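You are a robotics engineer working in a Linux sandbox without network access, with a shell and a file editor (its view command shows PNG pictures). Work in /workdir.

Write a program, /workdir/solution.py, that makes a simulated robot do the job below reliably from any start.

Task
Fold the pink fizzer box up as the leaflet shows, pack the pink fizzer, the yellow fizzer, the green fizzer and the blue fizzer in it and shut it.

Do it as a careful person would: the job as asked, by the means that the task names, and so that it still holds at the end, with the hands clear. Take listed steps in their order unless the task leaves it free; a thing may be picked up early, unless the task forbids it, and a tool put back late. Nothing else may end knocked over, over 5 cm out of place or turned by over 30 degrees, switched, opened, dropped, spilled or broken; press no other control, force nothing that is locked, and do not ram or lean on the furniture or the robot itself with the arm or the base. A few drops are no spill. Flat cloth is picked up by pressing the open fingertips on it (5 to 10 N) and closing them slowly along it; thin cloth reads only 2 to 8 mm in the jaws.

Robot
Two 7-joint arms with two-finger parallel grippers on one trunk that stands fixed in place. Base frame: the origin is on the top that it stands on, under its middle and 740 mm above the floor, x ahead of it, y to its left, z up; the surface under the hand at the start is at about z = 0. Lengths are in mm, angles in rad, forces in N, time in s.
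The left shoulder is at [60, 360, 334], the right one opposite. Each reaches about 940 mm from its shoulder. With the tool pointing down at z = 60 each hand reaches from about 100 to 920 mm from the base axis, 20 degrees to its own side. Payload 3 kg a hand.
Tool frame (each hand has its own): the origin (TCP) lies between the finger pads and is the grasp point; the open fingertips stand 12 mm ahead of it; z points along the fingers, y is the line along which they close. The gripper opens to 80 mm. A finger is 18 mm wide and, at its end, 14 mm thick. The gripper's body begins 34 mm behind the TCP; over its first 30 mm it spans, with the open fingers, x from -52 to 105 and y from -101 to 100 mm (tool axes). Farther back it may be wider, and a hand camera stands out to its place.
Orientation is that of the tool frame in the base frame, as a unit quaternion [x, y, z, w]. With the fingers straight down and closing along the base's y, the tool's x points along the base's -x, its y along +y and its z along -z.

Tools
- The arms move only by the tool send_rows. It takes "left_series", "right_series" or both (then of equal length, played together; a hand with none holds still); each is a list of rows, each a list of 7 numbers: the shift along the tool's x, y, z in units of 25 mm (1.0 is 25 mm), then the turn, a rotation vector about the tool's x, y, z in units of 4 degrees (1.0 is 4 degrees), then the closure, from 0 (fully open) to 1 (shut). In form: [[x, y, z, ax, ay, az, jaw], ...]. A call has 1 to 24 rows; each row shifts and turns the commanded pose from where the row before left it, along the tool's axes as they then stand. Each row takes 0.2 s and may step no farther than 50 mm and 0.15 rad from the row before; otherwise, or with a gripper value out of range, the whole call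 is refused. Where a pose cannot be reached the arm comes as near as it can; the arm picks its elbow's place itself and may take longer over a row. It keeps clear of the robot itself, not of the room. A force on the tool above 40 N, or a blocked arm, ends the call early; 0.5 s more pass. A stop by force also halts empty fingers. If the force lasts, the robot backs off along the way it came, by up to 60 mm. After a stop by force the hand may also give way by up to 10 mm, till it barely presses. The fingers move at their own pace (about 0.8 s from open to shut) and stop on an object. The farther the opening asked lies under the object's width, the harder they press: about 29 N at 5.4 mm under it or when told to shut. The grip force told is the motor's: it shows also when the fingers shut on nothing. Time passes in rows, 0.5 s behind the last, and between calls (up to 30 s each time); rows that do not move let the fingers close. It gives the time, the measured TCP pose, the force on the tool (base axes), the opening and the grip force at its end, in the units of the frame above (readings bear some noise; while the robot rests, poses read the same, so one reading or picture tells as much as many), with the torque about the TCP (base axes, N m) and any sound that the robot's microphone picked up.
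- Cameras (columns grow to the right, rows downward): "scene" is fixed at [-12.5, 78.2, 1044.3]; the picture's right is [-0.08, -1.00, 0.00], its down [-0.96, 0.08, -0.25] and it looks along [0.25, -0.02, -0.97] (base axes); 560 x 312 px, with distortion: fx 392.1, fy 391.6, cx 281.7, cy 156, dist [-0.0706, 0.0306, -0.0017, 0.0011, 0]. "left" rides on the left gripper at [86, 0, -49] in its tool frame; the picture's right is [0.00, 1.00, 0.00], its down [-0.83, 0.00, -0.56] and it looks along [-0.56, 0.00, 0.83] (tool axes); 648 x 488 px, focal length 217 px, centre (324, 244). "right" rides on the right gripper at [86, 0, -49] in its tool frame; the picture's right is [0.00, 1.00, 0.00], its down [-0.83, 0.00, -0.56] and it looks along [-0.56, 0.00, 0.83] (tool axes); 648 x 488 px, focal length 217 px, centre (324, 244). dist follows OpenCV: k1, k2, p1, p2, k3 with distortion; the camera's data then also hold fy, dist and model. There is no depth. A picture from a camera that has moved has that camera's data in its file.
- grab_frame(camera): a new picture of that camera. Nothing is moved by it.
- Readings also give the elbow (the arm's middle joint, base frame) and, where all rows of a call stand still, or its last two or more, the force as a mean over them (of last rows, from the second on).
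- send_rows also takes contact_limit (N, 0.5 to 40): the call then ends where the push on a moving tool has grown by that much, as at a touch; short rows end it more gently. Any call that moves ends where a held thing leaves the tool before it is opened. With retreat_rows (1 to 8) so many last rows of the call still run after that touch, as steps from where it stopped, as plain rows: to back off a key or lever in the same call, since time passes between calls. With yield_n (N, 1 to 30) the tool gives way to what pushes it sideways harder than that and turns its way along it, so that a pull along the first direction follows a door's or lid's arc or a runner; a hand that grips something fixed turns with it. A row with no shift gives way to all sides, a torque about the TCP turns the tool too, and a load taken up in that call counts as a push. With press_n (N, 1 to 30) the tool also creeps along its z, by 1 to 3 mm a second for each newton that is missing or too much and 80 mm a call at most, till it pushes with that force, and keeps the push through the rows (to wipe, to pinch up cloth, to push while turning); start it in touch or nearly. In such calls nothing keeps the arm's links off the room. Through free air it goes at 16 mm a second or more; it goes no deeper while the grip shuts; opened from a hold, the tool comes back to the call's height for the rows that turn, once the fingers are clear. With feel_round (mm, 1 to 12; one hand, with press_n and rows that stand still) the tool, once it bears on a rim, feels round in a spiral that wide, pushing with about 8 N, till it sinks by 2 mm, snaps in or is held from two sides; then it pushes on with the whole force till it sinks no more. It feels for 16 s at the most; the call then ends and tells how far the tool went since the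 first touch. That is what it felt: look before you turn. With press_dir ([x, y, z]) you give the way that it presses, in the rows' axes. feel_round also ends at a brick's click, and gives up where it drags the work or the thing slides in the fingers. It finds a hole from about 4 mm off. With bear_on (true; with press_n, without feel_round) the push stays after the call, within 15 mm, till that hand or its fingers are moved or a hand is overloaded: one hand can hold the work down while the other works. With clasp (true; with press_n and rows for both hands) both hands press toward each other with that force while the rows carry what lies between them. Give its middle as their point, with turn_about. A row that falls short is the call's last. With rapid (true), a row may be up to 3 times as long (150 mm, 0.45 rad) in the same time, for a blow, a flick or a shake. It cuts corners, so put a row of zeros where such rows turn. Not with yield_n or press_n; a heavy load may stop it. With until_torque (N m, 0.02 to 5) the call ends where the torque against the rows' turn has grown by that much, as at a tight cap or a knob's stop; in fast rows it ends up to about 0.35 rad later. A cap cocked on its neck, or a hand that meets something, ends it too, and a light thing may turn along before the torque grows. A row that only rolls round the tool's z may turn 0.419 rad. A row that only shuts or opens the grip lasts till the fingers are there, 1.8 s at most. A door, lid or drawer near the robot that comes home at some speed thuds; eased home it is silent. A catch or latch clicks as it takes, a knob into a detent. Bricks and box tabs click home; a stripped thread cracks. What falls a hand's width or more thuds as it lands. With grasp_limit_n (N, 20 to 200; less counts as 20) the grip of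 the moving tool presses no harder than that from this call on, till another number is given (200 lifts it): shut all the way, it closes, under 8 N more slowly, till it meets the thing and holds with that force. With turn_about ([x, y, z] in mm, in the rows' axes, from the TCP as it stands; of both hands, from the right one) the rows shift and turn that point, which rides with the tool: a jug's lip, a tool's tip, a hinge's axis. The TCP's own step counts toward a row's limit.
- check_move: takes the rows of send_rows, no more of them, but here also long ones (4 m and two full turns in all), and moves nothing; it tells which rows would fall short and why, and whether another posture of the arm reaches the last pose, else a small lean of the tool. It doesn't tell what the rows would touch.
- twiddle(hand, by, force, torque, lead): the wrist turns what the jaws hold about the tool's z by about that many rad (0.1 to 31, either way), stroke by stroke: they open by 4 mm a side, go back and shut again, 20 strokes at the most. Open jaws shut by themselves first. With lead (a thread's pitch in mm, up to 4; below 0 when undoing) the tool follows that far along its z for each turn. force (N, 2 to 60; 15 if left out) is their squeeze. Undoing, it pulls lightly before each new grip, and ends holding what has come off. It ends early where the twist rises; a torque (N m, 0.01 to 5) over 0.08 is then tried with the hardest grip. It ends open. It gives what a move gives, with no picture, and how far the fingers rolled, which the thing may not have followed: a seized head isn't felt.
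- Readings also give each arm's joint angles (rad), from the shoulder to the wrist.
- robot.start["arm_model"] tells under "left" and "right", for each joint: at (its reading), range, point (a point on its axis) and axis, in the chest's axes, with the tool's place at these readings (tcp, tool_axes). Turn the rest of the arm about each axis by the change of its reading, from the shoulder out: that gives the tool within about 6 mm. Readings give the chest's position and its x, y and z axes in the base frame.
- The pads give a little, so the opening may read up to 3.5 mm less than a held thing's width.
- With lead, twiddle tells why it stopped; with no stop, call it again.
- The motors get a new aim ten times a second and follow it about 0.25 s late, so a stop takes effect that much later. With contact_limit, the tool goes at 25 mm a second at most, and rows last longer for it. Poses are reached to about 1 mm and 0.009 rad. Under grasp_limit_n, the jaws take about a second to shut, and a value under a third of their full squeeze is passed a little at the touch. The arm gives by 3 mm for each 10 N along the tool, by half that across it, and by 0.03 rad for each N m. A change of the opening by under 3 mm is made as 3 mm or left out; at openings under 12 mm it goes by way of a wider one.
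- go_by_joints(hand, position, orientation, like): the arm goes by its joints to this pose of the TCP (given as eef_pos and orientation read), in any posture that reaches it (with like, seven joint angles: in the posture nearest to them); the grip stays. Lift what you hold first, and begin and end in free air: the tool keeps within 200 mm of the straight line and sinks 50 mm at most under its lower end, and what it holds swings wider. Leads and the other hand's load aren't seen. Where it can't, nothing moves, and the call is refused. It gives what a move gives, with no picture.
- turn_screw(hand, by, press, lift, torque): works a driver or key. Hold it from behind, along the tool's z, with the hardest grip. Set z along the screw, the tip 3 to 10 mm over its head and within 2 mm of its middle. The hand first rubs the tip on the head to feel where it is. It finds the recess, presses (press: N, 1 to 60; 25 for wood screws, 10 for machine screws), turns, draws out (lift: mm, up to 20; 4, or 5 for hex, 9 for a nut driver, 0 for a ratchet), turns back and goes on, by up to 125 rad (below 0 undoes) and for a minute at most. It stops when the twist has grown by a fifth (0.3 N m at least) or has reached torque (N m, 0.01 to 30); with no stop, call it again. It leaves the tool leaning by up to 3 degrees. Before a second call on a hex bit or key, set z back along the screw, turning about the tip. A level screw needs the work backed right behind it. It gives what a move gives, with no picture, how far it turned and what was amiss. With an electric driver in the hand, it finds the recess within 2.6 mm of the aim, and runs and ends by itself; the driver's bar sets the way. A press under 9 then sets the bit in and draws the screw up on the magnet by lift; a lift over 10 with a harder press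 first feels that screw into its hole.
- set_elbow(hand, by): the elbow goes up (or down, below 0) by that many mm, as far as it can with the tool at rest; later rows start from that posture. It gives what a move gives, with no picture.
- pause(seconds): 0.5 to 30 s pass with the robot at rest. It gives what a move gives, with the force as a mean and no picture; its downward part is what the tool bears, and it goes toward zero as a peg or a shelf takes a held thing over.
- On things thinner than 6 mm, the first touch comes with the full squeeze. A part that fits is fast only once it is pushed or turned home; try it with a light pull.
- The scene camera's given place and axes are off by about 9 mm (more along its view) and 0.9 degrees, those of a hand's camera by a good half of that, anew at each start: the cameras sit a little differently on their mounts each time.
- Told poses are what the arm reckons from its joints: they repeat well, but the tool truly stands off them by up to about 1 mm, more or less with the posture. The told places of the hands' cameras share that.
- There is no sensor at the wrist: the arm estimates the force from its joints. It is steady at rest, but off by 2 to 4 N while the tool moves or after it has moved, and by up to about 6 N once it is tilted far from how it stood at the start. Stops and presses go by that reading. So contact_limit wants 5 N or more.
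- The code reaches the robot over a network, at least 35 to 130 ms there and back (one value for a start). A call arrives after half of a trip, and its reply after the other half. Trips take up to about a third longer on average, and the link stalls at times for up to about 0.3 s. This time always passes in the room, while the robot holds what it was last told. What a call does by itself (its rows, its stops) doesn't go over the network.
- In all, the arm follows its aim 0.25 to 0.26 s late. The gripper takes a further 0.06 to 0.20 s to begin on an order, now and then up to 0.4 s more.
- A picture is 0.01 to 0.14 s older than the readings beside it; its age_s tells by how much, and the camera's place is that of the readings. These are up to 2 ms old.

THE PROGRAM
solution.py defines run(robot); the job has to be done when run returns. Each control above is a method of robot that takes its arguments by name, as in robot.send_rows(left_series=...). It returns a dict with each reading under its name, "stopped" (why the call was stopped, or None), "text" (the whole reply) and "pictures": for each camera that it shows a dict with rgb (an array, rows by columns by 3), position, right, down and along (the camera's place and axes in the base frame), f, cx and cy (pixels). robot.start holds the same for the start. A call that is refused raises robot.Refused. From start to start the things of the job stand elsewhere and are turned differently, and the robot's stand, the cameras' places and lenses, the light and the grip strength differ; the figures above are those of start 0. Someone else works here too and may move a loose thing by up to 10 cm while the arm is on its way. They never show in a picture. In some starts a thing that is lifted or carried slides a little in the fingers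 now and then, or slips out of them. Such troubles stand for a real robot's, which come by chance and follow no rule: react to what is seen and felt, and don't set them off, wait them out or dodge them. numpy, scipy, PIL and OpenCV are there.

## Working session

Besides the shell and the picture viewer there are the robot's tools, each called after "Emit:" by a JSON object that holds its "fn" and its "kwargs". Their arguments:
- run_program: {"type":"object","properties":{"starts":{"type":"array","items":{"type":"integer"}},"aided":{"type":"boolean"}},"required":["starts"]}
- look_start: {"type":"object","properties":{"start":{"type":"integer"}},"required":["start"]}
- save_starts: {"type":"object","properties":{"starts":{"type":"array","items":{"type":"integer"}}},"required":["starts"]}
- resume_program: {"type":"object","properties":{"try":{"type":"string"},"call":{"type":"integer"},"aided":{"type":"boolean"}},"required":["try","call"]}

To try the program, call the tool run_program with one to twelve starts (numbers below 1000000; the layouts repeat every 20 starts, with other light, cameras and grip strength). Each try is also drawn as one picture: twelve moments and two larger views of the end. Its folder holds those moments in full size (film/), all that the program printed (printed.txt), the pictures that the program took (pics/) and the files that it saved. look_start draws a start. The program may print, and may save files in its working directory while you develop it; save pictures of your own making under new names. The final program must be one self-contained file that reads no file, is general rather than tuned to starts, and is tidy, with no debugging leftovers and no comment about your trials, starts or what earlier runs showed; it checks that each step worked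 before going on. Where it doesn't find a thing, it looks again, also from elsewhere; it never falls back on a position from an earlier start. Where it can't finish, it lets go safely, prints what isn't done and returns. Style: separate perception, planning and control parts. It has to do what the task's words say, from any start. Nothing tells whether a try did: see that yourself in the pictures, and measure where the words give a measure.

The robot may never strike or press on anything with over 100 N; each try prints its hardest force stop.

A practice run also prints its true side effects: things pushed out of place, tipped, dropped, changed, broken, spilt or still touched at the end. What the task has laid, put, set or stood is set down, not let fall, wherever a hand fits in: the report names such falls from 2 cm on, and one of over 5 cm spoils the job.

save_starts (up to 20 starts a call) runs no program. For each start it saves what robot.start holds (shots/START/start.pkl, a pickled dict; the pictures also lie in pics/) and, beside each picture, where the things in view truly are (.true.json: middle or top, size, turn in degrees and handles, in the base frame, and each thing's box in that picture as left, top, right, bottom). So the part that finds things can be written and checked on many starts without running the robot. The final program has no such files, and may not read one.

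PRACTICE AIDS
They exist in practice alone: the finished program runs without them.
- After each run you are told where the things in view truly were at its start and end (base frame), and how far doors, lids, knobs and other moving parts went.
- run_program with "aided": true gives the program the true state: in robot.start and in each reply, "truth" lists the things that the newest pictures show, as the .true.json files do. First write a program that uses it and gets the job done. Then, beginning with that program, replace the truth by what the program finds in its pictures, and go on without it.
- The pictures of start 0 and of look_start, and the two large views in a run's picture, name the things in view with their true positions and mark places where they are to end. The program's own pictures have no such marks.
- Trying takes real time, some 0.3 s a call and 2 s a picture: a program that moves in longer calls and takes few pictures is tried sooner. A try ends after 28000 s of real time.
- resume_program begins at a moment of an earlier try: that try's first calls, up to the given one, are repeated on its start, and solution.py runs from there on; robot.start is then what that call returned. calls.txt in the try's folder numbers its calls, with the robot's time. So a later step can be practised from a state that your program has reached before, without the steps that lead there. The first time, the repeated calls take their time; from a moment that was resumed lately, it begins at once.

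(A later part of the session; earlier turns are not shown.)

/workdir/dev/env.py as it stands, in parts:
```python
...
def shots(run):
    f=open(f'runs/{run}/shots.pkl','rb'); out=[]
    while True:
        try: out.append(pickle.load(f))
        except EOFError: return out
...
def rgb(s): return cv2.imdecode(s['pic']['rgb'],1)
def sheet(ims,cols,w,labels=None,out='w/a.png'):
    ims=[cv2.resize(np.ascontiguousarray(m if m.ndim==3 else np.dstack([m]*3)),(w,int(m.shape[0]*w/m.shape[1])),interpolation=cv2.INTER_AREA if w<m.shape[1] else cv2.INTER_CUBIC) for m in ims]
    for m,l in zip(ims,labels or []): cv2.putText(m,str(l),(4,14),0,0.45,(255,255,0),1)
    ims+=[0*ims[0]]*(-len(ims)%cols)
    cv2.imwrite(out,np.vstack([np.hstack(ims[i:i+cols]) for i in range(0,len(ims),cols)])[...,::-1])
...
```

Emit:
{"fn": "run_program", "kwargs": {"starts": [38,58], "aided": true}}

```text
start 38: the program ran to its end; ended at 201 s after 111 calls; force stops 0; side effects: none; picture: runs/113_start38/film.png
truly, at the start (base frame, mm): pink fizzer box middle [308.0, -162.0, 2.0], turned -124.0 degrees; pink fizzer middle [233.0, 285.0, 13.0], turned -51.0 degrees; pink fizzer box inside top [310.0, -163.0, 3.0], turned -124.0 degrees; yellow fizzer middle [281.0, 226.0, 13.0], turned -51.0 degrees; green fizzer middle [292.0, 333.0, 13.0], turned -51.0 degrees; blue fizzer middle [340.0, 273.0, 13.0], turned -51.0 degrees; fizzer box leaflet middle [550.0, 192.0, 133.0], turned -83.0 degrees; pink fizzer box left back ear middle [445.0, -130.0, 2.0], turned to 0.0 degrees (shut 90.0, open 0.0); pink fizzer box left side middle [366.0, -76.0, 2.0], turned to 0.0 degrees (shut 90.0, open 0.0); pink fizzer box left front ear middle [285.0, -22.0, 2.0], turned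 to 0.0 degrees (shut 90.0, open 0.0); pink fizzer box left lid wing middle [517.0, -191.0, 3.0], turned to -0.0 degrees (shut 90.0, open 0.0); pink fizzer box back wall middle [388.0, -216.0, 2.0], turned to 0.3 degrees (shut 90.0, open 0.0); fizzer tray middle [286.0, 279.0, 6.0], turned -51.0 degrees; pink fizzer box lid middle [462.0, -266.0, 3.0], turned to 0.6 degrees (shut 90.0, open 0.0); pink fizzer box front wall middle [229.0, -108.0, 2.0], turned to 0.0 degrees (shut 90.0, open 0.0); pink fizzer box wall top middle [208.0, -94.0, 2.0], turned to -0.0 degrees (shut 90.0, open 0.0)
truly, at the end (base frame, mm): pink fizzer box middle [309.0, -184.0, 2.0], turned 180.0 degrees; pink fizzer middle [233.0, 285.0, 13.0], turned -51.0 degrees; pink fizzer box inside top [309.0, -186.0, 3.0], turned 180.0 degrees; yellow fizzer middle [281.0, 226.0, 13.0], turned -51.0 degrees; green fizzer middle [292.0, 333.0, 13.0], turned -51.0 degrees; blue fizzer middle [340.0, 273.0, 13.0], turned -51.0 degrees; pink fizzer box left side middle [411.0, -185.0, 10.0], turned to 22.4 degrees (shut 90.0, open 0.0); pink fizzer box left back ear middle [410.0, -280.0, 10.0], turned to 0.0 degrees (shut 90.0, open 0.0); fizzer box leaflet middle [550.0, 192.0, 133.0], turned -83.0 degrees; pink fizzer box back wall middle [308.0, -280.0, 2.0], turned to -0.0 degrees (shut 90.0, open 0.0); pink fizzer box left front ear middle [411.0, -87.0, 10.0], turned to 0.0 degrees (shut 90.0, open 0.0); pink fizzer box left lid wing middle [401.0, -374.0, 2.0], turned to 0.0 degrees (shut 90.0, open 0.0); pink fizzer box front wall middle [310.0, -88.0, 2.0], turned to 0.0 degrees (shut 90.0, open 0.0); fizzer tray middle [286.0, 279.0, 6.0], turned -51.0 degrees; pink fizzer box inner wall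 middle [310.0, -39.0, 2.0], turned to -0.0 degrees (shut 90.0, open 0.0); pink fizzer box wall top middle [310.0, -63.0, 2.0], turned to -0.0 degrees (shut 90.0, open 0.0)
truly, parts that move: pink fizzer box left back ear turns from 90 (shut) to 0 (open) degrees: 0 at the start, 0 to 0 on the way, 0 at the end; pink fizzer box left side turns from 90 (shut) to 0 (open) degrees: 0 at the start, 0 to 50 on the way, 22.4 at the end; pink fizzer box left front ear turns from 90 (shut) to 0 (open) degrees: 0 at the start, 0 to 0 on the way, 0 at the end; pink fizzer box left lid wing turns from 90 (shut) to 0 (open) degrees: -0 at the start, -0 to 0.3 on the way, 0 at the end; pink fizzer box back wall turns from 90 (shut) to 0 (open) degrees: 0.3 at the start, -0.2 to 0.5 on the way, -0 at the end; pink fizzer box lid turns from 90 (shut) to 0 (open) degrees: 0.6 at the start, 0 to 1.1 on the way, 0 at the end; pink fizzer box front wall turns from 90 (shut) to 0 (open) degrees: 0 at the start, 0 to 0 on the way, 0 at the end; pink fizzer box wall top turns from 90 (shut) to 0 (open) degrees: -0 at the start, -0 to -0 on the way, -0 at the end
Stopped, because folding the left side up did not work. Not done: the sides are not folded up; the ears are not turned in; the front wall is not latched; the lid's wings and flap are not folded; the fizzers are not all packed; the lid is not shut.

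start 58: the program ran to its end; ended at 224 s after 112 calls; force stops 0; side effects: none; picture: runs/113_start58/film.png
truly, at the start (base frame, mm): pink fizzer box middle [308.0, -162.0, 2.0], turned -124.0 degrees; pink fizzer middle [233.0, 285.0, 13.0], turned -51.0 degrees; pink fizzer box inside top [310.0, -163.0, 3.0], turned -124.0 degrees; yellow fizzer middle [281.0, 226.0, 13.0], turned -51.0 degrees; green fizzer middle [292.0, 333.0, 13.0], turned -51.0 degrees; blue fizzer middle [340.0, 273.0, 13.0], turned -51.0 degrees; fizzer box leaflet middle [550.0, 192.0, 133.0], turned -83.0 degrees; pink fizzer box left back ear middle [445.0, -130.0, 2.0], turned to 0.0 degrees (shut 90.0, open 0.0); pink fizzer box left side middle [366.0, -76.0, 2.0], turned to 0.0 degrees (shut 90.0, open 0.0); pink fizzer box left lid wing middle [517.0, -191.0, 3.0], turned to -0.0 degrees (shut 90.0, open 0.0); pink fizzer box left front ear middle [285.0, -22.0, 2.0], turned to 0.0 degrees (shut 90.0, open 0.0); pink fizzer box back wall middle [388.0, -216.0, 2.0], turned to 0.3 degrees (shut 90.0, open 0.0); pink fizzer box lid middle [462.0, -266.0, 3.0], turned to 0.6 degrees (shut 90.0, open 0.0); pink fizzer box front wall middle [229.0, -108.0, 2.0], turned to 0.0 degrees (shut 90.0, open 0.0); pink fizzer box wall top middle [208.0, -94.0, 2.0], turned to -0.0 degrees (shut 90.0, open 0.0); pink fizzer box lid flap middle [533.0, -315.0, 4.0], turned to 0.0 degrees (shut 90.0, open 0.0)
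truly, at the end (base frame, mm): pink fizzer box middle [322.0, -179.0, 2.0], turned 177.0 degrees; pink fizzer middle [233.0, 285.0, 13.0], turned -51.0 degrees; pink fizzer box inside top [322.0, -181.0, 3.0], turned 177.0 degrees; yellow fizzer middle [281.0, 226.0, 13.0], turned -51.0 degrees; green fizzer middle [292.0, 333.0, 13.0], turned -51.0 degrees; blue fizzer middle [340.0, 273.0, 13.0], turned -51.0 degrees; pink fizzer box left side middle [424.0, -184.0, 10.0], turned to 22.0 degrees (shut 90.0, open 0.0); pink fizzer box left back ear middle [419.0, -279.0, 10.0], turned to 0.0 degrees (shut 90.0, open 0.0); fizzer box leaflet middle [550.0, 192.0, 133.0], turned -83.0 degrees; pink fizzer box back wall middle [317.0, -275.0, 2.0], turned to 0.0 degrees (shut 90.0, open 0.0); pink fizzer box left front ear middle [428.0, -87.0, 10.0], turned to 0.0 degrees (shut 90.0, open 0.0); pink fizzer box front wall middle [327.0, -84.0, 2.0], turned to 0.0 degrees (shut 90.0, open 0.0); pink fizzer box left lid wing middle [406.0, -373.0, 2.0], turned to 0.0 degrees (shut 90.0, open 0.0); pink fizzer box inner wall middle [329.0, -34.0, 2.0], turned to 0.0 degrees (shut 90.0, open 0.0); fizzer tray middle [286.0, 279.0, 6.0], turned -51.0 degrees; pink fizzer box lid middle [313.0, -365.0, 2.0], turned to -0.0 degrees (shut 90.0, open 0.0)
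truly, parts that move: pink fizzer box left back ear turns from 90 (shut) to 0 (open) degrees: 0 at the start, 0 to 0 on the way, 0 at the end; pink fizzer box left side turns from 90 (shut) to 0 (open) degrees: 0 at the start, 0 to 48 on the way, 22 at the end; pink fizzer box left lid wing turns from 90 (shut) to 0 (open) degrees: -0 at the start, -0.1 to 0.3 on the way, 0 at the end; pink fizzer box left front ear turns from 90 (shut) to 0 (open) degrees: 0 at the start, 0 to 0 on the way, 0 at the end; pink fizzer box back wall turns from 90 (shut) to 0 (open) degrees: 0.3 at the start, -0.2 to 0.5 on the way, 0 at the end; pink fizzer box lid turns from 90 (shut) to 0 (open) degrees: 0.6 at the start, -0 to 1.1 on the way, -0 at the end; pink fizzer box front wall turns from 90 (shut) to 0 (open) degrees: 0 at the start, 0 to 0.1 on the way, 0 at the end; pink fizzer box wall top turns from 90 (shut) to 0 (open) degrees: -0 at the start, -0 to -0 on the way, 0 at the end
Stopped, because folding the left side up did not work. Not done: the sides are not folded up; the ears are not turned in; the front wall is not latched; the lid's wings and flap are not folded; the fizzers are not all packed; the lid is not shut.
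```

```bash
cd /workdir; for s in 38 58; do grep -v -E "gap|stayed|slide" runs/113_start$s/log.txt | cut -c1-130| head -24; done; cat > dev/t.py <<'E'
from env import *
L=[]
for r in (38,58):
    S=shots('113_start%d'%r)
    I=[i for i,s in enumerate(S) if s['hand']=='right' and s['tag']=='look']
    L+=[rgb(S[i]) for i in [7,I[0],I[-3],I[-1]]]
sheet(L,4,420)
E
python3 dev/t.py
```

```text
seen n=17 1.00 (307,-162,235) | err [-0.3 -0.7 -0.4]
== taking the cloth off the blank [42. -0. 12.] ra- lb-
   HALT n=24 stopped in row 20 (right hand): the force on the tool changed by as much as was asked; the commanded [ 1 -2  1] [2 1 
  pinched r[ 0.4 -0.3 10. ] w13 F[2 0 6] l[0.4 1.  3.9] w80 F[-4 -4 21] fl=-2 box=309,-163,2/-124/0
  pulled r[41.5 -1.4 19.1] w12 F[1 2 1] l[4.2 2.5 3.7] w80 F[ 3  1 19] fl=1 box=312,-150,2/-131/0
   resync right [-1.9 -3.3 -1.4] [ 1.2  1.5 -0.9] 0.7
seen n=39 0.99 (310,-149,228) | err [-0.6 -1.6 -0.3]
seen n=56 1.00 (310,-149,228) | err [-0.6 -1.4 -0.3]
== shoving the blank to where the arms have room [ 70.3 -23.9 -37.5] rc la
  shoved r[121.1 161.9   3.8] w80 F[-1  1  0] box=248,-187,2/-169/0
seen n=70 0.99 (246,-187,190) | err [-1.6 -1.  -0.2]
== shoving the blank to where the arms have room [-68.7   6.6 -11. ] lc ra
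  shoved l[ 11.9 -24.5   3.6] w80 F[0 0 0] box=315,-183,2/-180/0
seen n=84 0.99 (313,-184,180) | err [-1.9 -1.4  0.1]
== folding the left side up  rc lc
  push -25 -1.7 r[27.6  0.7  1.9] w80 F[28  0  2] Ls=2 box=299,-183,2/-179/0
  up r[21.7  1.  22.3] w80 F[20 -1  6] Ls=31
  up r[17.5  1.3 28.2] w80 F[18  2  8] Ls=41
  prised Ls=16 box=312,-184,2/180/0
  fold r[19.2  0.6 28.3] w41 F[7 0 0] l[88.8  0.8  0.9] w49 F[ 9 -1  7] Ls=50 box=306,-184,2/180/1
seen n=110 0.99 (307,-185,179) Ls=21 | err [-1.1 -1.6 -0.7]
GIVE UP folding the left side up did not work
seen n=17 1.00 (309,-161,235) | err [ 1.7  0.6 -0.3]
== taking the cloth off the blank [42. -0. 12.] ra- lb-
   HALT n=24 stopped in row 19 (right hand): the force on the tool changed by as much as was asked; the commanded [ 0 -1  0] [0 0 
  pinched r[-0.1 -1.  10.5] w13 F[-1 -3  3] l[0.5 0.6 3.8] w80 F[-1 -7 20] box=309,-162,2/-124/0
  pulled r[41.2 -0.7 20.3] w12 F[-2  0  0] l[3.7 1.7 3.9] w79 F[ 3 -4 19] box=311,-151,2/-131/0
   resync right [-1.9 -2.5 -2.8] [-0.7  1.6 -1.7] 0.5
seen n=39 0.99 (312,-149,229) | err [ 1.3  0.7 -0.5]
seen n=56 1.00 (311,-149,229) | err [ 0.6  0.1 -0.4]
== shoving the blank to where the arms have room [ 44.3 -15.1 -37.6] ra la
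  shoved r[121.7 204.1   3.6] w80 F[-1  0 -1] box=267,-177,2/-167/0
seen n=70 0.99 (267,-176,193) | err [0.5 0.3 0.3]
== shoving the blank to where the arms have room [-56.6   8.2 -16.6] la ra
  shoved l[  -3.5 -103.3    3.5] w80 F[1 0 1] box=327,-177,2/178/0
seen n=85 0.99 (326,-177,178) | err [-0.  -0.2  0.1]
== folding the left side up  rc lc
  push -26 -0.3 r[26.8 -1.5  1.8] w80 F[27  0  3] Ls=2 box=312,-178,2/178/0
  up r[21.4 -1.5 21. ] w80 F[21 -1  6] Ls=28 box=311,-178,2/178/0
  up r[17.1 -1.7 27.5] w80 F[19 -2  9] Ls=38 box=312,-178,2/178/0
  prised Ls=16 box=326,-180,2/177/0
  fold r[19.2 -0.6 27. ] w41 F[ 6  1 -1] l[89.6  0.6  1.4] w48 F[12 -2  7] Ls=48 box=318,-180,2/177/0
seen n=111 0.99 (322,-179,177) Ls=18 | err [ 0.6 -0.5  0. ]
GIVE UP folding the left side up did not work
```

View /workdir/w/a.png

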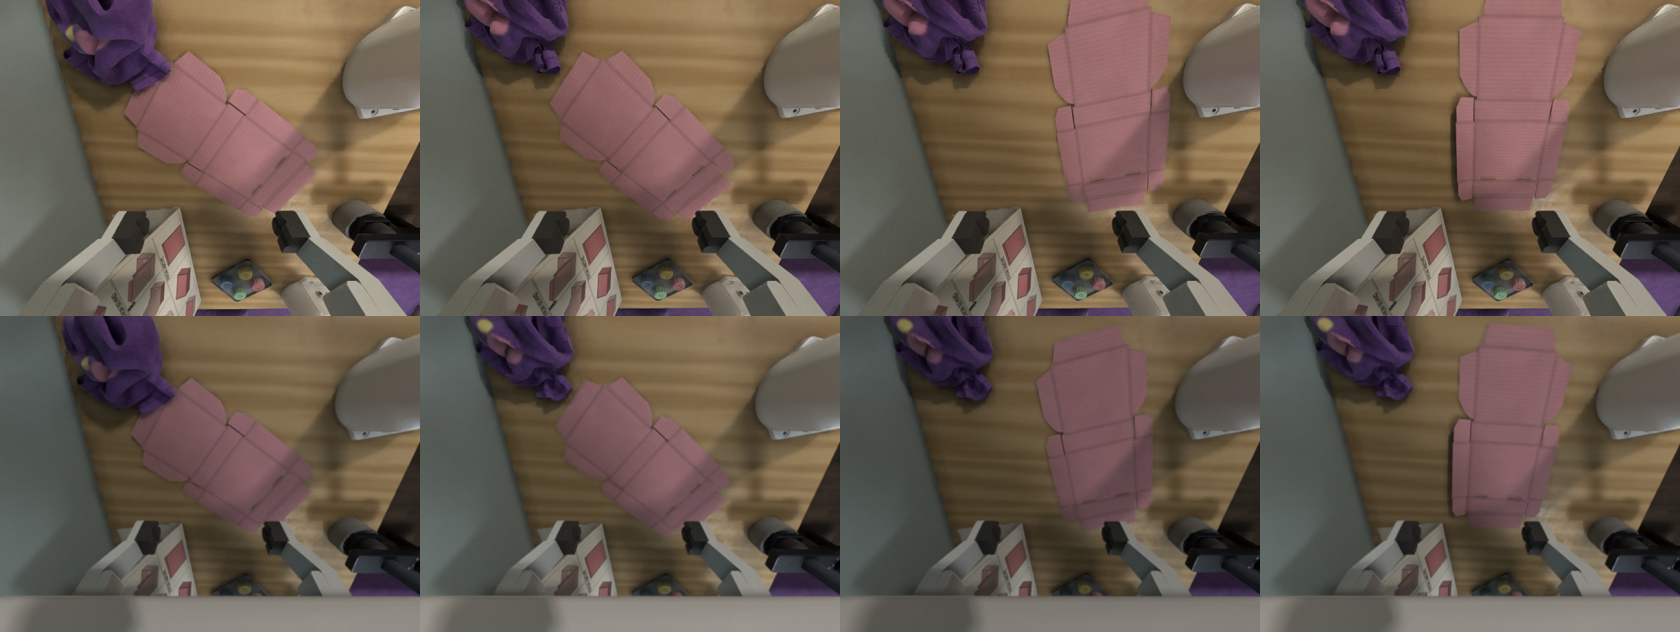

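```bash
cd /workdir; sh dev/mk f1; cd dev; timeout 570 python3 dry.py "range(20)" 5 2>&1 | tail -24 | cut -c1-160
```

```text
 0  23s n14 sssLs Rs Ls RFe dLBe dRBe LFe dfw Ro dddLw Rw dLw dfl dbw dPa Pa Pa Pa dSh 
 1  24s n16 ssRs sLs dRs RFe LBe dRBe dLFe dfw Ro dddRw dLw Rw dfl dbw ddPa Pa Pa Pa dSh 
 2  20s n12 sssLs Rs dLs RFe LBe ddRBe LFe fw dRo dRw dLw Rw dfl dbw dPa Pa Pa Pa Sh 
 3  20s n11 ssLs Rs Ls dRFe LBe dRBe LFe fw ddRo dRw dLw Rw dfl dbw dPa Pa Pa Pa Sh 
 4  19s n15 ssLs Rs ddLs RFe LBe dLFe RBe fw ddRo dRw dLw Rw dfl ddbw ddPa Pa Pa Pa dSh 
 5  22s n13 ssssLs Rs Ls dRFe RBe LBe dLFe dfw Ro dRw dLw Rw dfl dbw dPa Pa Pa Pa dSh 
 6  20s n12 sssssLs Rs Ls RFe RBe LFe LBe fw dRo dRw dLw Rw dfl dbw dPa Pa Pa Pa dSh 
 7  21s n10 sLs Rs dLs RFe LBe dRBe dLFe fw dRo dLw Rw Lw dfl dbw dPa Pa Pa Pa dSh 
 8  20s n10 ssLs Rs dLs RFe LBe dRBe LFe fw dRo dLw Rw Lw dfl dbw dPa Pa Pa Pa dSh 
 9  18s n10 sssLs Rs Ls RFe RBe LFe LBe fw dRo dLw Rw Lw ddfl dbw dPa Pa Pa Pa dSh 
10  18s n11 sssLs Rs dLs RFe LBe dRBe dLFe fw dRo dLw Rw Lw dfl dbw dPa Pa Pa Pa Sh 
11  17s n7 sLs Rs Ls RFe RBe LFe LBe dfw dRo dLw Rw Lw dfl dbw dPa Pa Pa Pa Sh 
13  14s n8 sLs Rs Ls RFe LBe dRBe dLFe fw dRo dLw Rw Lw dfl dbw dPa Pa Pa Pa Sh 
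12  17s n8 sssLs Rs Ls RFe RBe LFe LBe fw Ro dLw Rw Lw dfl dbw dPa Pa Pa Pa dSh 
14  20s n12 sssLs sRs Ls RFe LBe dRBe LFe fw dRo dRw dLw Rw dfl dbw dPa Pa Pa Pa dSh 
16  13s n10 sLs Rs dLs LBe dRFe dRBe LFe dfw Ro dLw dRw Lw dfl dbw dPa Pa Pa Pa Sh 
17  75s n15 sRs! sssssssLs Rs RFe LBe dRBe LFe fw dRo dLw Rw Lw dfl dbw dPa Pa Pa Pa dSh 
18  19s n10 ssLs Rs Ls dRFe RBe LFe LBe fw dRo dRw dLw Rw dfl dbw dPa Pa Pa Pa dSh 
15 138s n23 ssssssssssLs Rs dLs RFe dLBe LFe dRBe fw dRo dLw dRw ddLw dfl bw dPa! dPa dPa! dPa Sh 
19  15s n9 sssLs Rs Ls RFe LBe dRBe LFe fw dRo dLw Rw Lw dfl dbw Pa Pa Pa Pa dSh 
```

Emit:
{"fn": "run_program", "kwargs": {"starts": [100,101,104,105,106,110,111,113,115,117,118,119], "aided": true}}

```text
start 100: the program ran to its end; ended at 1231 s after 635 calls; force stops 0; side effects: none; picture: runs/114_start100/film.png
truly, at the start (base frame, mm): pink fizzer box middle [265.0, -109.0, 2.0], turned 48.0 degrees; pink fizzer middle [311.0, 288.0, 13.0], turned 170.0 degrees; pink fizzer box inside top [264.0, -108.0, 3.0], turned 48.0 degrees; yellow fizzer middle [236.0, 302.0, 13.0], turned 170.0 degrees; green fizzer middle [298.0, 214.0, 13.0], turned 170.0 degrees; blue fizzer middle [223.0, 227.0, 13.0], turned 170.0 degrees; fizzer box leaflet middle [563.0, 171.0, 133.0], turned -86.0 degrees; pink fizzer box right front ear middle [407.0, -98.0, 2.0], turned to -0.0 degrees (shut 90.0, open 0.0); pink fizzer box right side middle [334.0, -32.0, 2.0], turned to 0.0 degrees (shut 90.0, open 0.0); fizzer tray middle [267.0, 258.0, 6.0], turned 170.0 degrees; pink fizzer box right back ear middle [263.0, 31.0, 2.0], turned to 0.0 degrees (shut 90.0, open 0.0); pink fizzer box front wall middle [336.0, -173.0, 2.0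], turned to -0.0 degrees (shut 90.0, open 0.0); pink fizzer box wall top middle [355.0, -190.0, 2.0], turned to -0.0 degrees (shut 90.0, open 0.0); pink fizzer box inner wall middle [373.0, -206.0, 2.0], turned to 0.0 degrees (shut 90.0, open 0.0)
truly, at the end (base frame, mm): pink fizzer box inside top [324.0, -78.0, 3.0], turned -164.0 degrees; pink fizzer box back wall middle [343.0, -148.0, 23.0], turned to 87.2 degrees (shut 90.0, open 0.0); pink fizzer box wall top middle [304.0, -7.0, 45.0], turned to 88.3 degrees (shut 90.0, open 0.0); pink fizzer box lid middle [325.0, -83.0, 43.0], turned to 94.3 degrees (shut 90.0, open 0.0); pink fizzer box front wall middle [303.0, -4.0, 23.0], turned to 89.3 degrees (shut 90.0, open 0.0); fizzer box leaflet middle [563.0, 171.0, 133.0], turned -86.0 degrees; pink fizzer box inner wall middle [305.0, -11.0, 24.0], turned to 90.8 degrees (shut 90.0, open 0.0); pink fizzer box lid flap middle [307.0, -15.0, 24.0], turned to 85.2 degrees (shut 90.0, open 0.0); pink fizzer box left lid wing middle [399.0, -60.0, 26.0], turned to 87.5 degrees (shut 90.0, open 0.0); pink fizzer box left side middle [402.0, -54.0, 23.0], turned to 89.6 degrees (shut 90.0, open 0.0); fizzer tray middle [265.0, 257.0, 6.0], turned 170.0 degrees; pink fizzer box right lid wing middle [250.0, -101.0, 26.0], turned to 87.6 degrees (shut 90.0, open 0.0); pink fizzer box right side middle [245.0, -98.0, 23.0], turned to 89.6 degrees (shut 90.0, open 0.0); purple t-shirt middle [574.0, -417.0, 28.0], its own corners (two of the hem, then the upper outer ends) [[544.0, -433.0, 7.0], [570.0, -439.0, 1.0], [634.0, -508.0, 1.0], [549.0, -322.0, 2.0]], the middle of its top edge [619.0, -405.0, 2.0], 22% lying open
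truly, parts that move: pink fizzer box right front ear turns from 90 (shut) to 0 (open) degrees: -0 at the start, -0.1 to 144.4 on the way, 89.5 at the end; pink fizzer box right side turns from 90 (shut) to 0 (open) degrees: 0 at the start, -0.1 to 133.5 on the way, 89.6 at the end; pink fizzer box right back ear turns from 90 (shut) to 0 (open) degrees: 0 at the start, 0 to 148.9 on the way, 89.3 at the end; pink fizzer box front wall turns from 90 (shut) to 0 (open) degrees: -0 at the start, -0.1 to 90.8 on the way, 89.3 at the end; pink fizzer box wall top turns from 90 (shut) to 0 (open) degrees: -0 at the start, -0 to 98.2 on the way, 88.3 at the end; pink fizzer box inner wall turns from 90 (shut) to 0 (open) degrees: 0 at the start, 0 to 110.7 on the way, 90.8 at the end; pink fizzer box left front ear turns from 90 (shut) to 0 (open) degrees: -0 at the start, -8.8 to 148.1 on the way, 89.5 at the end; pink fizzer box left side turns from 90 (shut) to 0 (open) degrees: 0 at the start, 0 to 140.4 on the way, 89.6 at the end
The box is folded, packed and shut.

start 101: the program ran to its end; ended at 1298 s after 659 calls; force stops 0; side effects: none; picture: runs/114_start101/film.png
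truly, at the start (base frame, mm): pink fizzer box middle [313.0, -117.0, 2.0], turned 25.0 degrees; pink fizzer middle [204.0, 296.0, 13.0], turned -60.0 degrees; pink fizzer box inside top [313.0, -116.0, 3.0], turned 25.0 degrees; yellow fizzer middle [242.0, 231.0, 13.0], turned -60.0 degrees; green fizzer middle [269.0, 335.0, 13.0], turned -60.0 degrees; blue fizzer middle [308.0, 269.0, 13.0], turned -60.0 degrees; fizzer box leaflet middle [572.0, 153.0, 133.0], turned -87.0 degrees; pink fizzer box right side middle [407.0, -73.0, 2.0], turned to 0.0 degrees (shut 90.0, open 0.0); pink fizzer box right back ear middle [366.0, 13.0, 2.0], turned to 0.0 degrees (shut 90.0, open 0.0); pink fizzer box right front ear middle [448.0, -161.0, 2.0], turned to -0.0 degrees (shut 90.0, open 0.0); pink fizzer box right lid wing middle [316.0, 94.0, 2.0], turned to 0.0 degrees (shut 90.0, open 0.0); pink fizzer box back wall middle [272.0, -31.0, 2.0], turned to -0.0 degrees (shut 90.0, open 0.0); pink fizzer box front wall middle [355.0, -204.0, 2.0], turned to -0.0 degrees (shut 90.0, open 0.0); pink fizzer box lid middle [233.0, 51.0, 2.0], turned to 0.0 degrees (shut 90.0, open 0.0); pink fizzer box wall top middle [365.0, -226.0, 2.0], turned to -0.0 degrees (shut 90.0, open 0.0); pink fizzer box inner wall middle [376.0, -248.0, 2.0], turned to 0.0 degrees (shut 90.0, open 0.0)
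truly, at the end (base frame, mm): pink fizzer box inside top [309.0, -86.0, 3.0], turned -171.0 degrees; pink fizzer box back wall middle [320.0, -158.0, 23.0], turned to 87.0 degrees (shut 90.0, open 0.0); pink fizzer box wall top middle [298.0, -14.0, 45.0], turned to 90.0 degrees (shut 90.0, open 0.0); pink fizzer box lid middle [309.0, -91.0, 45.0], turned to 92.9 degrees (shut 90.0, open 0.0); pink fizzer box left lid wing middle [386.0, -77.0, 28.0], turned to 87.7 degrees (shut 90.0, open 0.0); pink fizzer box left side middle [389.0, -72.0, 23.0], turned to 89.4 degrees (shut 90.0, open 0.0); pink fizzer box front wall middle [297.0, -11.0, 23.0], turned to 89.3 degrees (shut 90.0, open 0.0); fizzer box leaflet middle [572.0, 153.0, 133.0], turned -87.0 degrees; pink fizzer box lid flap middle [299.0, -22.0, 28.0], turned to 86.5 degrees (shut 90.0, open 0.0); pink fizzer box inner wall middle [298.0, -18.0, 23.0], turned to 89.0 degrees (shut 90.0, open 0.0); pink fizzer box right lid wing middle [233.0, -100.0, 28.0], turned to 91.3 degrees (shut 90.0, open 0.0); fizzer tray middle [256.0, 283.0, 6.0], turned -60.0 degrees; pink fizzer box right side middle [228.0, -96.0, 23.0], turned to 89.7 degrees (shut 90.0, open 0.0); purple t-shirt middle [573.0, -416.0, 27.0], its own corners (two of the hem, then the upper outer ends) [[544.0, -433.0, 6.0], [570.0, -439.0, 1.0], [634.0, -508.0, 1.0], [549.0, -322.0, 2.0]], the middle of its top edge [619.0, -405.0, 2.0], 22% lying open
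truly, parts that move: pink fizzer box right side turns from 90 (shut) to 0 (open) degrees: 0 at the start, 0 to 140.9 on the way, 89.7 at the end; pink fizzer box right back ear turns from 90 (shut) to 0 (open) degrees: 0 at the start, -10.2 to 148.2 on the way, 89.3 at the end; pink fizzer box right front ear turns from 90 (shut) to 0 (open) degrees: -0 at the start, -9.8 to 146.9 on the way, 89.5 at the end; pink fizzer box right lid wing turns from 90 (shut) to 0 (open) degrees: 0 at the start, 0 to 153.8 on the way, 91.3 at the end; pink fizzer box back wall turns from 90 (shut) to 0 (open) degrees: -0 at the start, -1.2 to 90.6 on the way, 87 at the end; pink fizzer box front wall turns from 90 (shut) to 0 (open) degrees: -0 at the start, -0.1 to 90.8 on the way, 89.3 at the end; pink fizzer box lid turns from 90 (shut) to 0 (open) degrees: 0 at the start, -0.1 to 92.9 on the way, 92.9 at the end; pink fizzer box wall top turns from 90 (shut) to 0 (open) degrees: -0 at the start, -0 to 98.3 on the way, 90 at the end
The box is folded, packed and shut.

start 104: the program ran to its end; ended at 1243 s after 652 calls; force stops 0; side effects: none; picture: runs/114_start104/film.png
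truly, at the start (base frame, mm): pink fizzer box middle [332.0, -112.0, 2.0], turned 158.0 degrees; pink fizzer middle [304.0, 299.0, 13.0], turned -144.0 degrees; pink fizzer box inside top [331.0, -113.0, 3.0], turned 158.0 degrees; yellow fizzer middle [242.0, 255.0, 13.0], turned -144.0 degrees; green fizzer middle [348.0, 237.0, 13.0], turned -144.0 degrees; blue fizzer middle [286.0, 193.0, 13.0], turned -144.0 degrees; fizzer box leaflet middle [571.0, 227.0, 133.0], turned -84.0 degrees; pink fizzer box left front ear middle [464.0, -60.0, 2.0], turned to -0.0 degrees (shut 90.0, open 0.0); pink fizzer box inner wall middle [387.0, 23.0, 2.0], turned to 0.0 degrees (shut 90.0, open 0.0); pink fizzer box wall top middle [378.0, 0.0, 2.0], turned to -0.0 degrees (shut 90.0, open 0.0); pink fizzer box left side middle [427.0, -151.0, 2.0], turned to 0.0 degrees (shut 90.0, open 0.0); pink fizzer box front wall middle [368.0, -23.0, 2.0], turned to -0.0 degrees (shut 90.0, open 0.0); pink fizzer box left back ear middle [391.0, -239.0, 2.0], turned to 0.0 degrees (shut 90.0, open 0.0)
truly, at the end (base frame, mm): pink fizzer box middle [324.0, -72.0, 2.0], turned -169.0 degrees; pink fizzer box inside top [325.0, -74.0, 3.0], turned -169.0 degrees; pink fizzer box wall top middle [311.0, -3.0, 45.0], turned to 85.0 degrees (shut 90.0, open 0.0); pink fizzer box back wall middle [339.0, -146.0, 23.0], turned to 87.0 degrees (shut 90.0, open 0.0); pink fizzer box lid middle [326.0, -79.0, 46.0], turned to 92.0 degrees (shut 90.0, open 0.0); pink fizzer box lid flap middle [312.0, -11.0, 30.0], turned to 87.3 degrees (shut 90.0, open 0.0); pink fizzer box front wall middle [310.0, 1.0, 23.0], turned to 89.3 degrees (shut 90.0, open 0.0); pink fizzer box inner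 wall middle [311.0, -6.0, 24.0], turned to 94.0 degrees (shut 90.0, open 0.0); pink fizzer box left side middle [405.0, -57.0, 23.0], turned to 89.6 degrees (shut 90.0, open 0.0); fizzer tray middle [297.0, 252.0, 6.0], turned -144.0 degrees; fizzer box leaflet middle [571.0, 227.0, 133.0], turned -84.0 degrees; pink fizzer box right lid wing middle [251.0, -91.0, 30.0], turned to 93.0 degrees (shut 90.0, open 0.0); pink fizzer box right side middle [244.0, -88.0, 23.0], turned to 89.4 degrees (shut 90.0, open 0.0); purple t-shirt middle [623.0, -364.0, 25.0], its own corners (two of the hem, then the upper outer ends) [[595.0, -379.0, 7.0], [620.0, -389.0, 1.0], [684.0, -458.0, 1.0], [603.0, -268.0, 1.0]], the middle of its top edge [670.0, -354.0, 2.0], 22% lying open
truly, parts that move: pink fizzer box left front ear turns from 90 (shut) to 0 (open) degrees: -0 at the start, -7.9 to 145.1 on the way, 89.5 at the end; pink fizzer box inner wall turns from 90 (shut) to 0 (open) degrees: 0 at the start, 0 to 111.1 on the way, 94 at the end; pink fizzer box wall top turns from 90 (shut) to 0 (open) degrees: -0 at the start, -0 to 97.8 on the way, 85 at the end; pink fizzer box left side turns from 90 (shut) to 0 (open) degrees: 0 at the start, 0 to 140 on the way, 89.6 at the end; pink fizzer box front wall turns from 90 (shut) to 0 (open) degrees: -0 at the start, -0.1 to 91.6 on the way, 89.3 at the end; pink fizzer box left back ear turns from 90 (shut) to 0 (open) degrees: 0 at the start, -8.3 to 151.1 on the way, 89.3 at the end; pink fizzer box right front ear turns from 90 (shut) to 0 (open) degrees: -0 at the start, -0 to 145.1 on the way, 90.8 at the end; pink fizzer box left lid wing turns from 90 (shut) to 0 (open) degrees: 0 at the start, 0 to 156.9 on the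 way, 93.3 at the end
The box is folded, packed and shut.

start 105: the program ran to its end; ended at 837 s after 465 calls; force stops 2, the hardest at 40 N; side effects: none; picture: runs/114_start105/film.png
truly, at the start (base frame, mm): pink fizzer box middle [275.0, -85.0, 2.0], turned -117.0 degrees; pink fizzer middle [184.0, 283.0, 13.0], turned -51.0 degrees; pink fizzer box inside top [277.0, -86.0, 3.0], turned -117.0 degrees; yellow fizzer middle [233.0, 225.0, 13.0], turned -51.0 degrees; green fizzer middle [243.0, 332.0, 13.0], turned -51.0 degrees; blue fizzer middle [291.0, 273.0, 13.0], turned -51.0 degrees; fizzer box leaflet middle [570.0, 179.0, 133.0], turned -92.0 degrees; pink fizzer box left lid wing middle [486.0, -87.0, 2.0], turned to 0.0 degrees (shut 90.0, open 0.0); pink fizzer box left back ear middle [407.0, -36.0, 2.0], turned to 0.0 degrees (shut 90.0, open 0.0); pink fizzer box left side middle [322.0, 7.0, 2.0], turned to 0.0 degrees (shut 90.0, open 0.0); pink fizzer box lid middle [441.0, -169.0, 2.0], turned to 0.0 degrees (shut 90.0, open 0.0); pink fizzer box back wall middle [361.0, -128.0, 2.0], turned to -0.0 degrees (shut 90.0, open 0.0); pink fizzer box lid flap middle [518.0, -208.0, 2.0], turned to 0.0 degrees (shut 90.0, open 0.0)
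truly, at the end (base frame, mm): pink fizzer box middle [348.0, -28.0, 2.0], turned -177.0 degrees; pink fizzer middle [184.0, 283.0, 13.0], turned -51.0 degrees; pink fizzer box inside top [349.0, -30.0, 3.0], turned -177.0 degrees; yellow fizzer middle [233.0, 225.0, 13.0], turned -51.0 degrees; green fizzer middle [243.0, 332.0, 13.0], turned -51.0 degrees; blue fizzer middle [291.0, 273.0, 13.0], turned -51.0 degrees; pink fizzer box lid flap middle [364.0, -300.0, 2.0], turned to 0.4 degrees (shut 90.0, open 0.0); pink fizzer box right lid wing middle [267.0, -222.0, 5.0], turned to 13.1 degrees (shut 90.0, open 0.0); pink fizzer box lid middle [359.0, -214.0, 2.0], turned to -0.0 degrees (shut 90.0, open 0.0); pink fizzer box left lid wing middle [451.0, -211.0, 8.0], turned to 24.5 degrees (shut 90.0, open 0.0); purple t-shirt middle [576.0, -422.0, 31.0], its own corners (two of the hem, then the upper outer ends) [[544.0, -433.0, 9.0], [570.0, -440.0, 1.0], [634.0, -508.0, 1.0], [549.0, -322.0, 2.0]], the middle of its top edge [620.0, -405.0, 2.0], 21% lying open; pink fizzer box right back ear middle [295.0, -102.0, 23.0], turned to 90.2 degrees (shut 90.0, open 0.0); pink fizzer box back wall middle [354.0, -123.0, 2.0], turned to 0.0 degrees (shut 90.0, open 0.0); pink fizzer box left back ear middle [410.0, -97.0, 23.0], turned to 85.6 degrees (shut 90.0, open 0.0)
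truly, parts that move: pink fizzer box left lid wing turns from 90 (shut) to 0 (open) degrees: 0 at the start, -0.1 to 54.4 on the way, 24.5 at the end; pink fizzer box left back ear turns from 90 (shut) to 0 (open) degrees: 0 at the start, -12.3 to 144.5 on the way, 85.6 at the end; pink fizzer box left side turns from 90 (shut) to 0 (open) degrees: 0 at the start, -0.1 to 141.9 on the way, 89.4 at the end; pink fizzer box lid turns from 90 (shut) to 0 (open) degrees: 0 at the start, -2.7 to 0.2 on the way, -0 at the end; pink fizzer box back wall turns from 90 (shut) to 0 (open) degrees: -0 at the start, -1.3 to 0.4 on the way, 0 at the end; pink fizzer box lid flap turns from 90 (shut) to 0 (open) degrees: 0 at the start, 0 to 0.8 on the way, 0.4 at the end; pink fizzer box right lid wing turns from 90 (shut) to 0 (open) degrees: 0 at the start, 0 to 30.4 on the way, 13.1 at the end; pink fizzer box right back ear turns from 90 (shut) to 0 (open) degrees: 0 at the start, 0 to 152.2 on the way, 90.2 at the end
While folding the right side up: stopped in row 2 (left hand): the force on the tool passed its limit at 40 N (the readings are from after the stop); the commanded pose is now the measured one
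While folding the right lid wing up: stopped in row 5 (right hand): the force on the tool passed its limit at 40 N (the readings are from after the stop); the commanded pose is now the measured one
Stopped, because there is no clear way for the arms. Not done: the lid's wings and flap are not folded; the fizzers are not all packed; the lid is not shut.

start 106: the program ran to its end; ended at 1260 s after 665 calls; force stops 0; side effects: none; picture: runs/114_start106/film.png
truly, at the start (base frame, mm): pink fizzer box middle [234.0, -74.0, 2.0], turned 157.0 degrees; pink fizzer middle [323.0, 290.0, 13.0], turned 141.0 degrees; pink fizzer box inside top [233.0, -76.0, 3.0], turned 157.0 degrees; yellow fizzer middle [264.0, 338.0, 13.0], turned 141.0 degrees; green fizzer middle [275.0, 231.0, 13.0], turned 141.0 degrees; blue fizzer middle [216.0, 278.0, 13.0], turned 141.0 degrees; fizzer box leaflet middle [547.0, 188.0, 133.0], turned -81.0 degrees; pink fizzer box left front ear middle [366.0, -24.0, 2.0], turned to -0.0 degrees (shut 90.0, open 0.0); pink fizzer box inner wall middle [290.0, 60.0, 2.0], turned to 0.0 degrees (shut 90.0, open 0.0); pink fizzer box wall top middle [280.0, 37.0, 2.0], turned to -0.0 degrees (shut 90.0, open 0.0); fizzer tray middle [269.0, 284.0, 6.0], turned 141.0 degrees; pink fizzer box left side middle [329.0, -114.0, 2.0], turned to 0.0 degrees (shut 90.0, open 0.0); pink fizzer box front wall middle [271.0, 14.0, 2.0], turned to -0.0 degrees (shut 90.0, open 0.0); pink fizzer box left back ear middle [292.0, -202.0, 2.0], turned to 0.0 degrees (shut 90.0, open 0.0); pink fizzer box right front ear middle [176.0, 56.0, 2.0], turned to -0.0 degrees (shut 90.0, open 0.0)
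truly, at the end (base frame, mm): pink fizzer box inside top [301.0, -100.0, 3.0], turned -168.0 degrees; pink fizzer box back wall middle [317.0, -172.0, 23.0], turned to 87.2 degrees (shut 90.0, open 0.0); pink fizzer box lid middle [302.0, -105.0, 42.0], turned to 94.7 degrees (shut 90.0, open 0.0); fizzer box leaflet middle [547.0, 188.0, 133.0], turned -81.0 degrees; pink fizzer box left lid wing middle [376.0, -87.0, 26.0], turned to 92.2 degrees (shut 90.0, open 0.0); pink fizzer box wall top middle [286.0, -29.0, 45.0], turned to 86.2 degrees (shut 90.0, open 0.0); pink fizzer box left side middle [381.0, -81.0, 23.0], turned to 89.6 degrees (shut 90.0, open 0.0); pink fizzer box front wall middle [285.0, -25.0, 23.0], turned to 89.3 degrees (shut 90.0, open 0.0); pink fizzer box inner wall middle [286.0, -32.0, 24.0], turned to 92.8 degrees (shut 90.0, open 0.0); pink fizzer box lid flap middle [287.0, -37.0, 23.0], turned to 84.9 degrees (shut 90.0, open 0.0); pink fizzer box right lid wing middle [226.0, -119.0, 26.0], turned to 87.5 degrees (shut 90.0, open 0.0); pink fizzer box right side middle [221.0, -116.0, 23.0], turned to 89.6 degrees (shut 90.0, open 0.0); fizzer tray middle [270.0, 289.0, 6.0], turned 140.0 degrees; purple t-shirt middle [574.0, -420.0, 28.0], its own corners (two of the hem, then the upper outer ends) [[544.0, -433.0, 7.0], [570.0, -440.0, 1.0], [634.0, -508.0, 1.0], [549.0, -322.0, 2.0]], the middle of its top edge [619.0, -405.0, 2.0], 22% lying open
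truly, parts that move: pink fizzer box left front ear turns from 90 (shut) to 0 (open) degrees: -0 at the start, -12.4 to 145.9 on the way, 89.5 at the end; pink fizzer box inner wall turns from 90 (shut) to 0 (open) degrees: 0 at the start, 0 to 108.1 on the way, 92.8 at the end; pink fizzer box wall top turns from 90 (shut) to 0 (open) degrees: -0 at the start, -0.1 to 98.3 on the way, 86.2 at the end; pink fizzer box left side turns from 90 (shut) to 0 (open) degrees: 0 at the start, 0 to 142.1 on the way, 89.6 at the end; pink fizzer box front wall turns from 90 (shut) to 0 (open) degrees: -0 at the start, -0.1 to 90.8 on the way, 89.3 at the end; pink fizzer box left back ear turns from 90 (shut) to 0 (open) degrees: 0 at the start, -12.7 to 150 on the way, 89.3 at the end; pink fizzer box right front ear turns from 90 (shut) to 0 (open) degrees: -0 at the start, -0.9 to 144.4 on the way, 89.6 at the end; pink fizzer box left lid wing turns from 90 (shut) to 0 (open) degrees: 0 at the start, 0 to 155.2 on the way, 92.2 at the end
The box is folded, packed and shut.

start 110: the program ran to its end; ended at 1258 s after 662 calls; force stops 1, the hardest at 40 N; side effects: none; picture: runs/114_start110/film.png
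truly, at the start (base frame, mm): pink fizzer box middle [318.0, -70.0, 2.0], turned -134.0 degrees; pink fizzer middle [304.0, 262.0, 13.0], turned -67.0 degrees; pink fizzer box inside top [319.0, -72.0, 3.0], turned -134.0 degrees; yellow fizzer middle [334.0, 192.0, 13.0], turned -67.0 degrees; green fizzer middle [373.0, 292.0, 13.0], turned -67.0 degrees; blue fizzer middle [403.0, 222.0, 13.0], turned -67.0 degrees; fizzer box leaflet middle [604.0, 176.0, 133.0], turned -90.0 degrees; pink fizzer box left lid wing middle [518.0, -136.0, 2.0], turned to 0.0 degrees (shut 90.0, open 0.0); pink fizzer box left back ear middle [458.0, -63.0, 2.0], turned to 0.0 degrees (shut 90.0, open 0.0); pink fizzer box lid middle [451.0, -201.0, 2.0], turned to 0.0 degrees (shut 90.0, open 0.0); pink fizzer box back wall middle [387.0, -137.0, 2.0], turned to -0.0 degrees (shut 90.0, open 0.0); pink fizzer box left side middle [390.0, 3.0, 2.0], turned to 0.0 degrees (shut 90.0, open 0.0); fizzer tray middle [354.0, 242.0, 6.0], turned -67.0 degrees; pink fizzer box lid flap middle [513.0, -261.0, 2.0], turned to 0.0 degrees (shut 90.0, open 0.0); pink fizzer box right lid wing middle [388.0, -269.0, 2.0], turned to 0.0 degrees (shut 90.0, open 0.0); pink fizzer box left front ear middle [320.0, 72.0, 2.0], turned to -0.0 degrees (shut 90.0, open 0.0)
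truly, at the end (base frame, mm): pink fizzer box inside top [332.0, -81.0, 3.0], turned -170.0 degrees; pink fizzer box back wall middle [345.0, -152.0, 23.0], turned to 88.9 degrees (shut 90.0, open 0.0); pink fizzer box wall top middle [320.0, -9.0, 45.0], turned to 87.0 degrees (shut 90.0, open 0.0); pink fizzer box lid middle [333.0, -85.0, 42.0], turned to 93.6 degrees (shut 90.0, open 0.0); pink fizzer box front wall middle [320.0, -6.0, 23.0], turned to 89.3 degrees (shut 90.0, open 0.0); pink fizzer box inner wall middle [321.0, -13.0, 24.0], turned to 92.1 degrees (shut 90.0, open 0.0); pink fizzer box left lid wing middle [409.0, -70.0, 25.0], turned to 90.1 degrees (shut 90.0, open 0.0); fizzer tray middle [354.0, 242.0, 6.0], turned -67.0 degrees; pink fizzer box left side middle [413.0, -65.0, 23.0], turned to 89.8 degrees (shut 90.0, open 0.0); pink fizzer box right lid wing middle [256.0, -96.0, 25.0], turned to 87.5 degrees (shut 90.0, open 0.0); pink fizzer box right side middle [252.0, -93.0, 23.0], turned to 89.4 degrees (shut 90.0, open 0.0); fizzer box leaflet middle [604.0, 176.0, 133.0], turned -90.0 degrees; purple t-shirt middle [625.0, -421.0, 30.0], its own corners (two of the hem, then the upper outer ends) [[594.0, -433.0, 8.0], [620.0, -440.0, 1.0], [684.0, -508.0, 1.0], [599.0, -322.0, 2.0]], the middle of its top edge [670.0, -405.0, 2.0], 22% lying open
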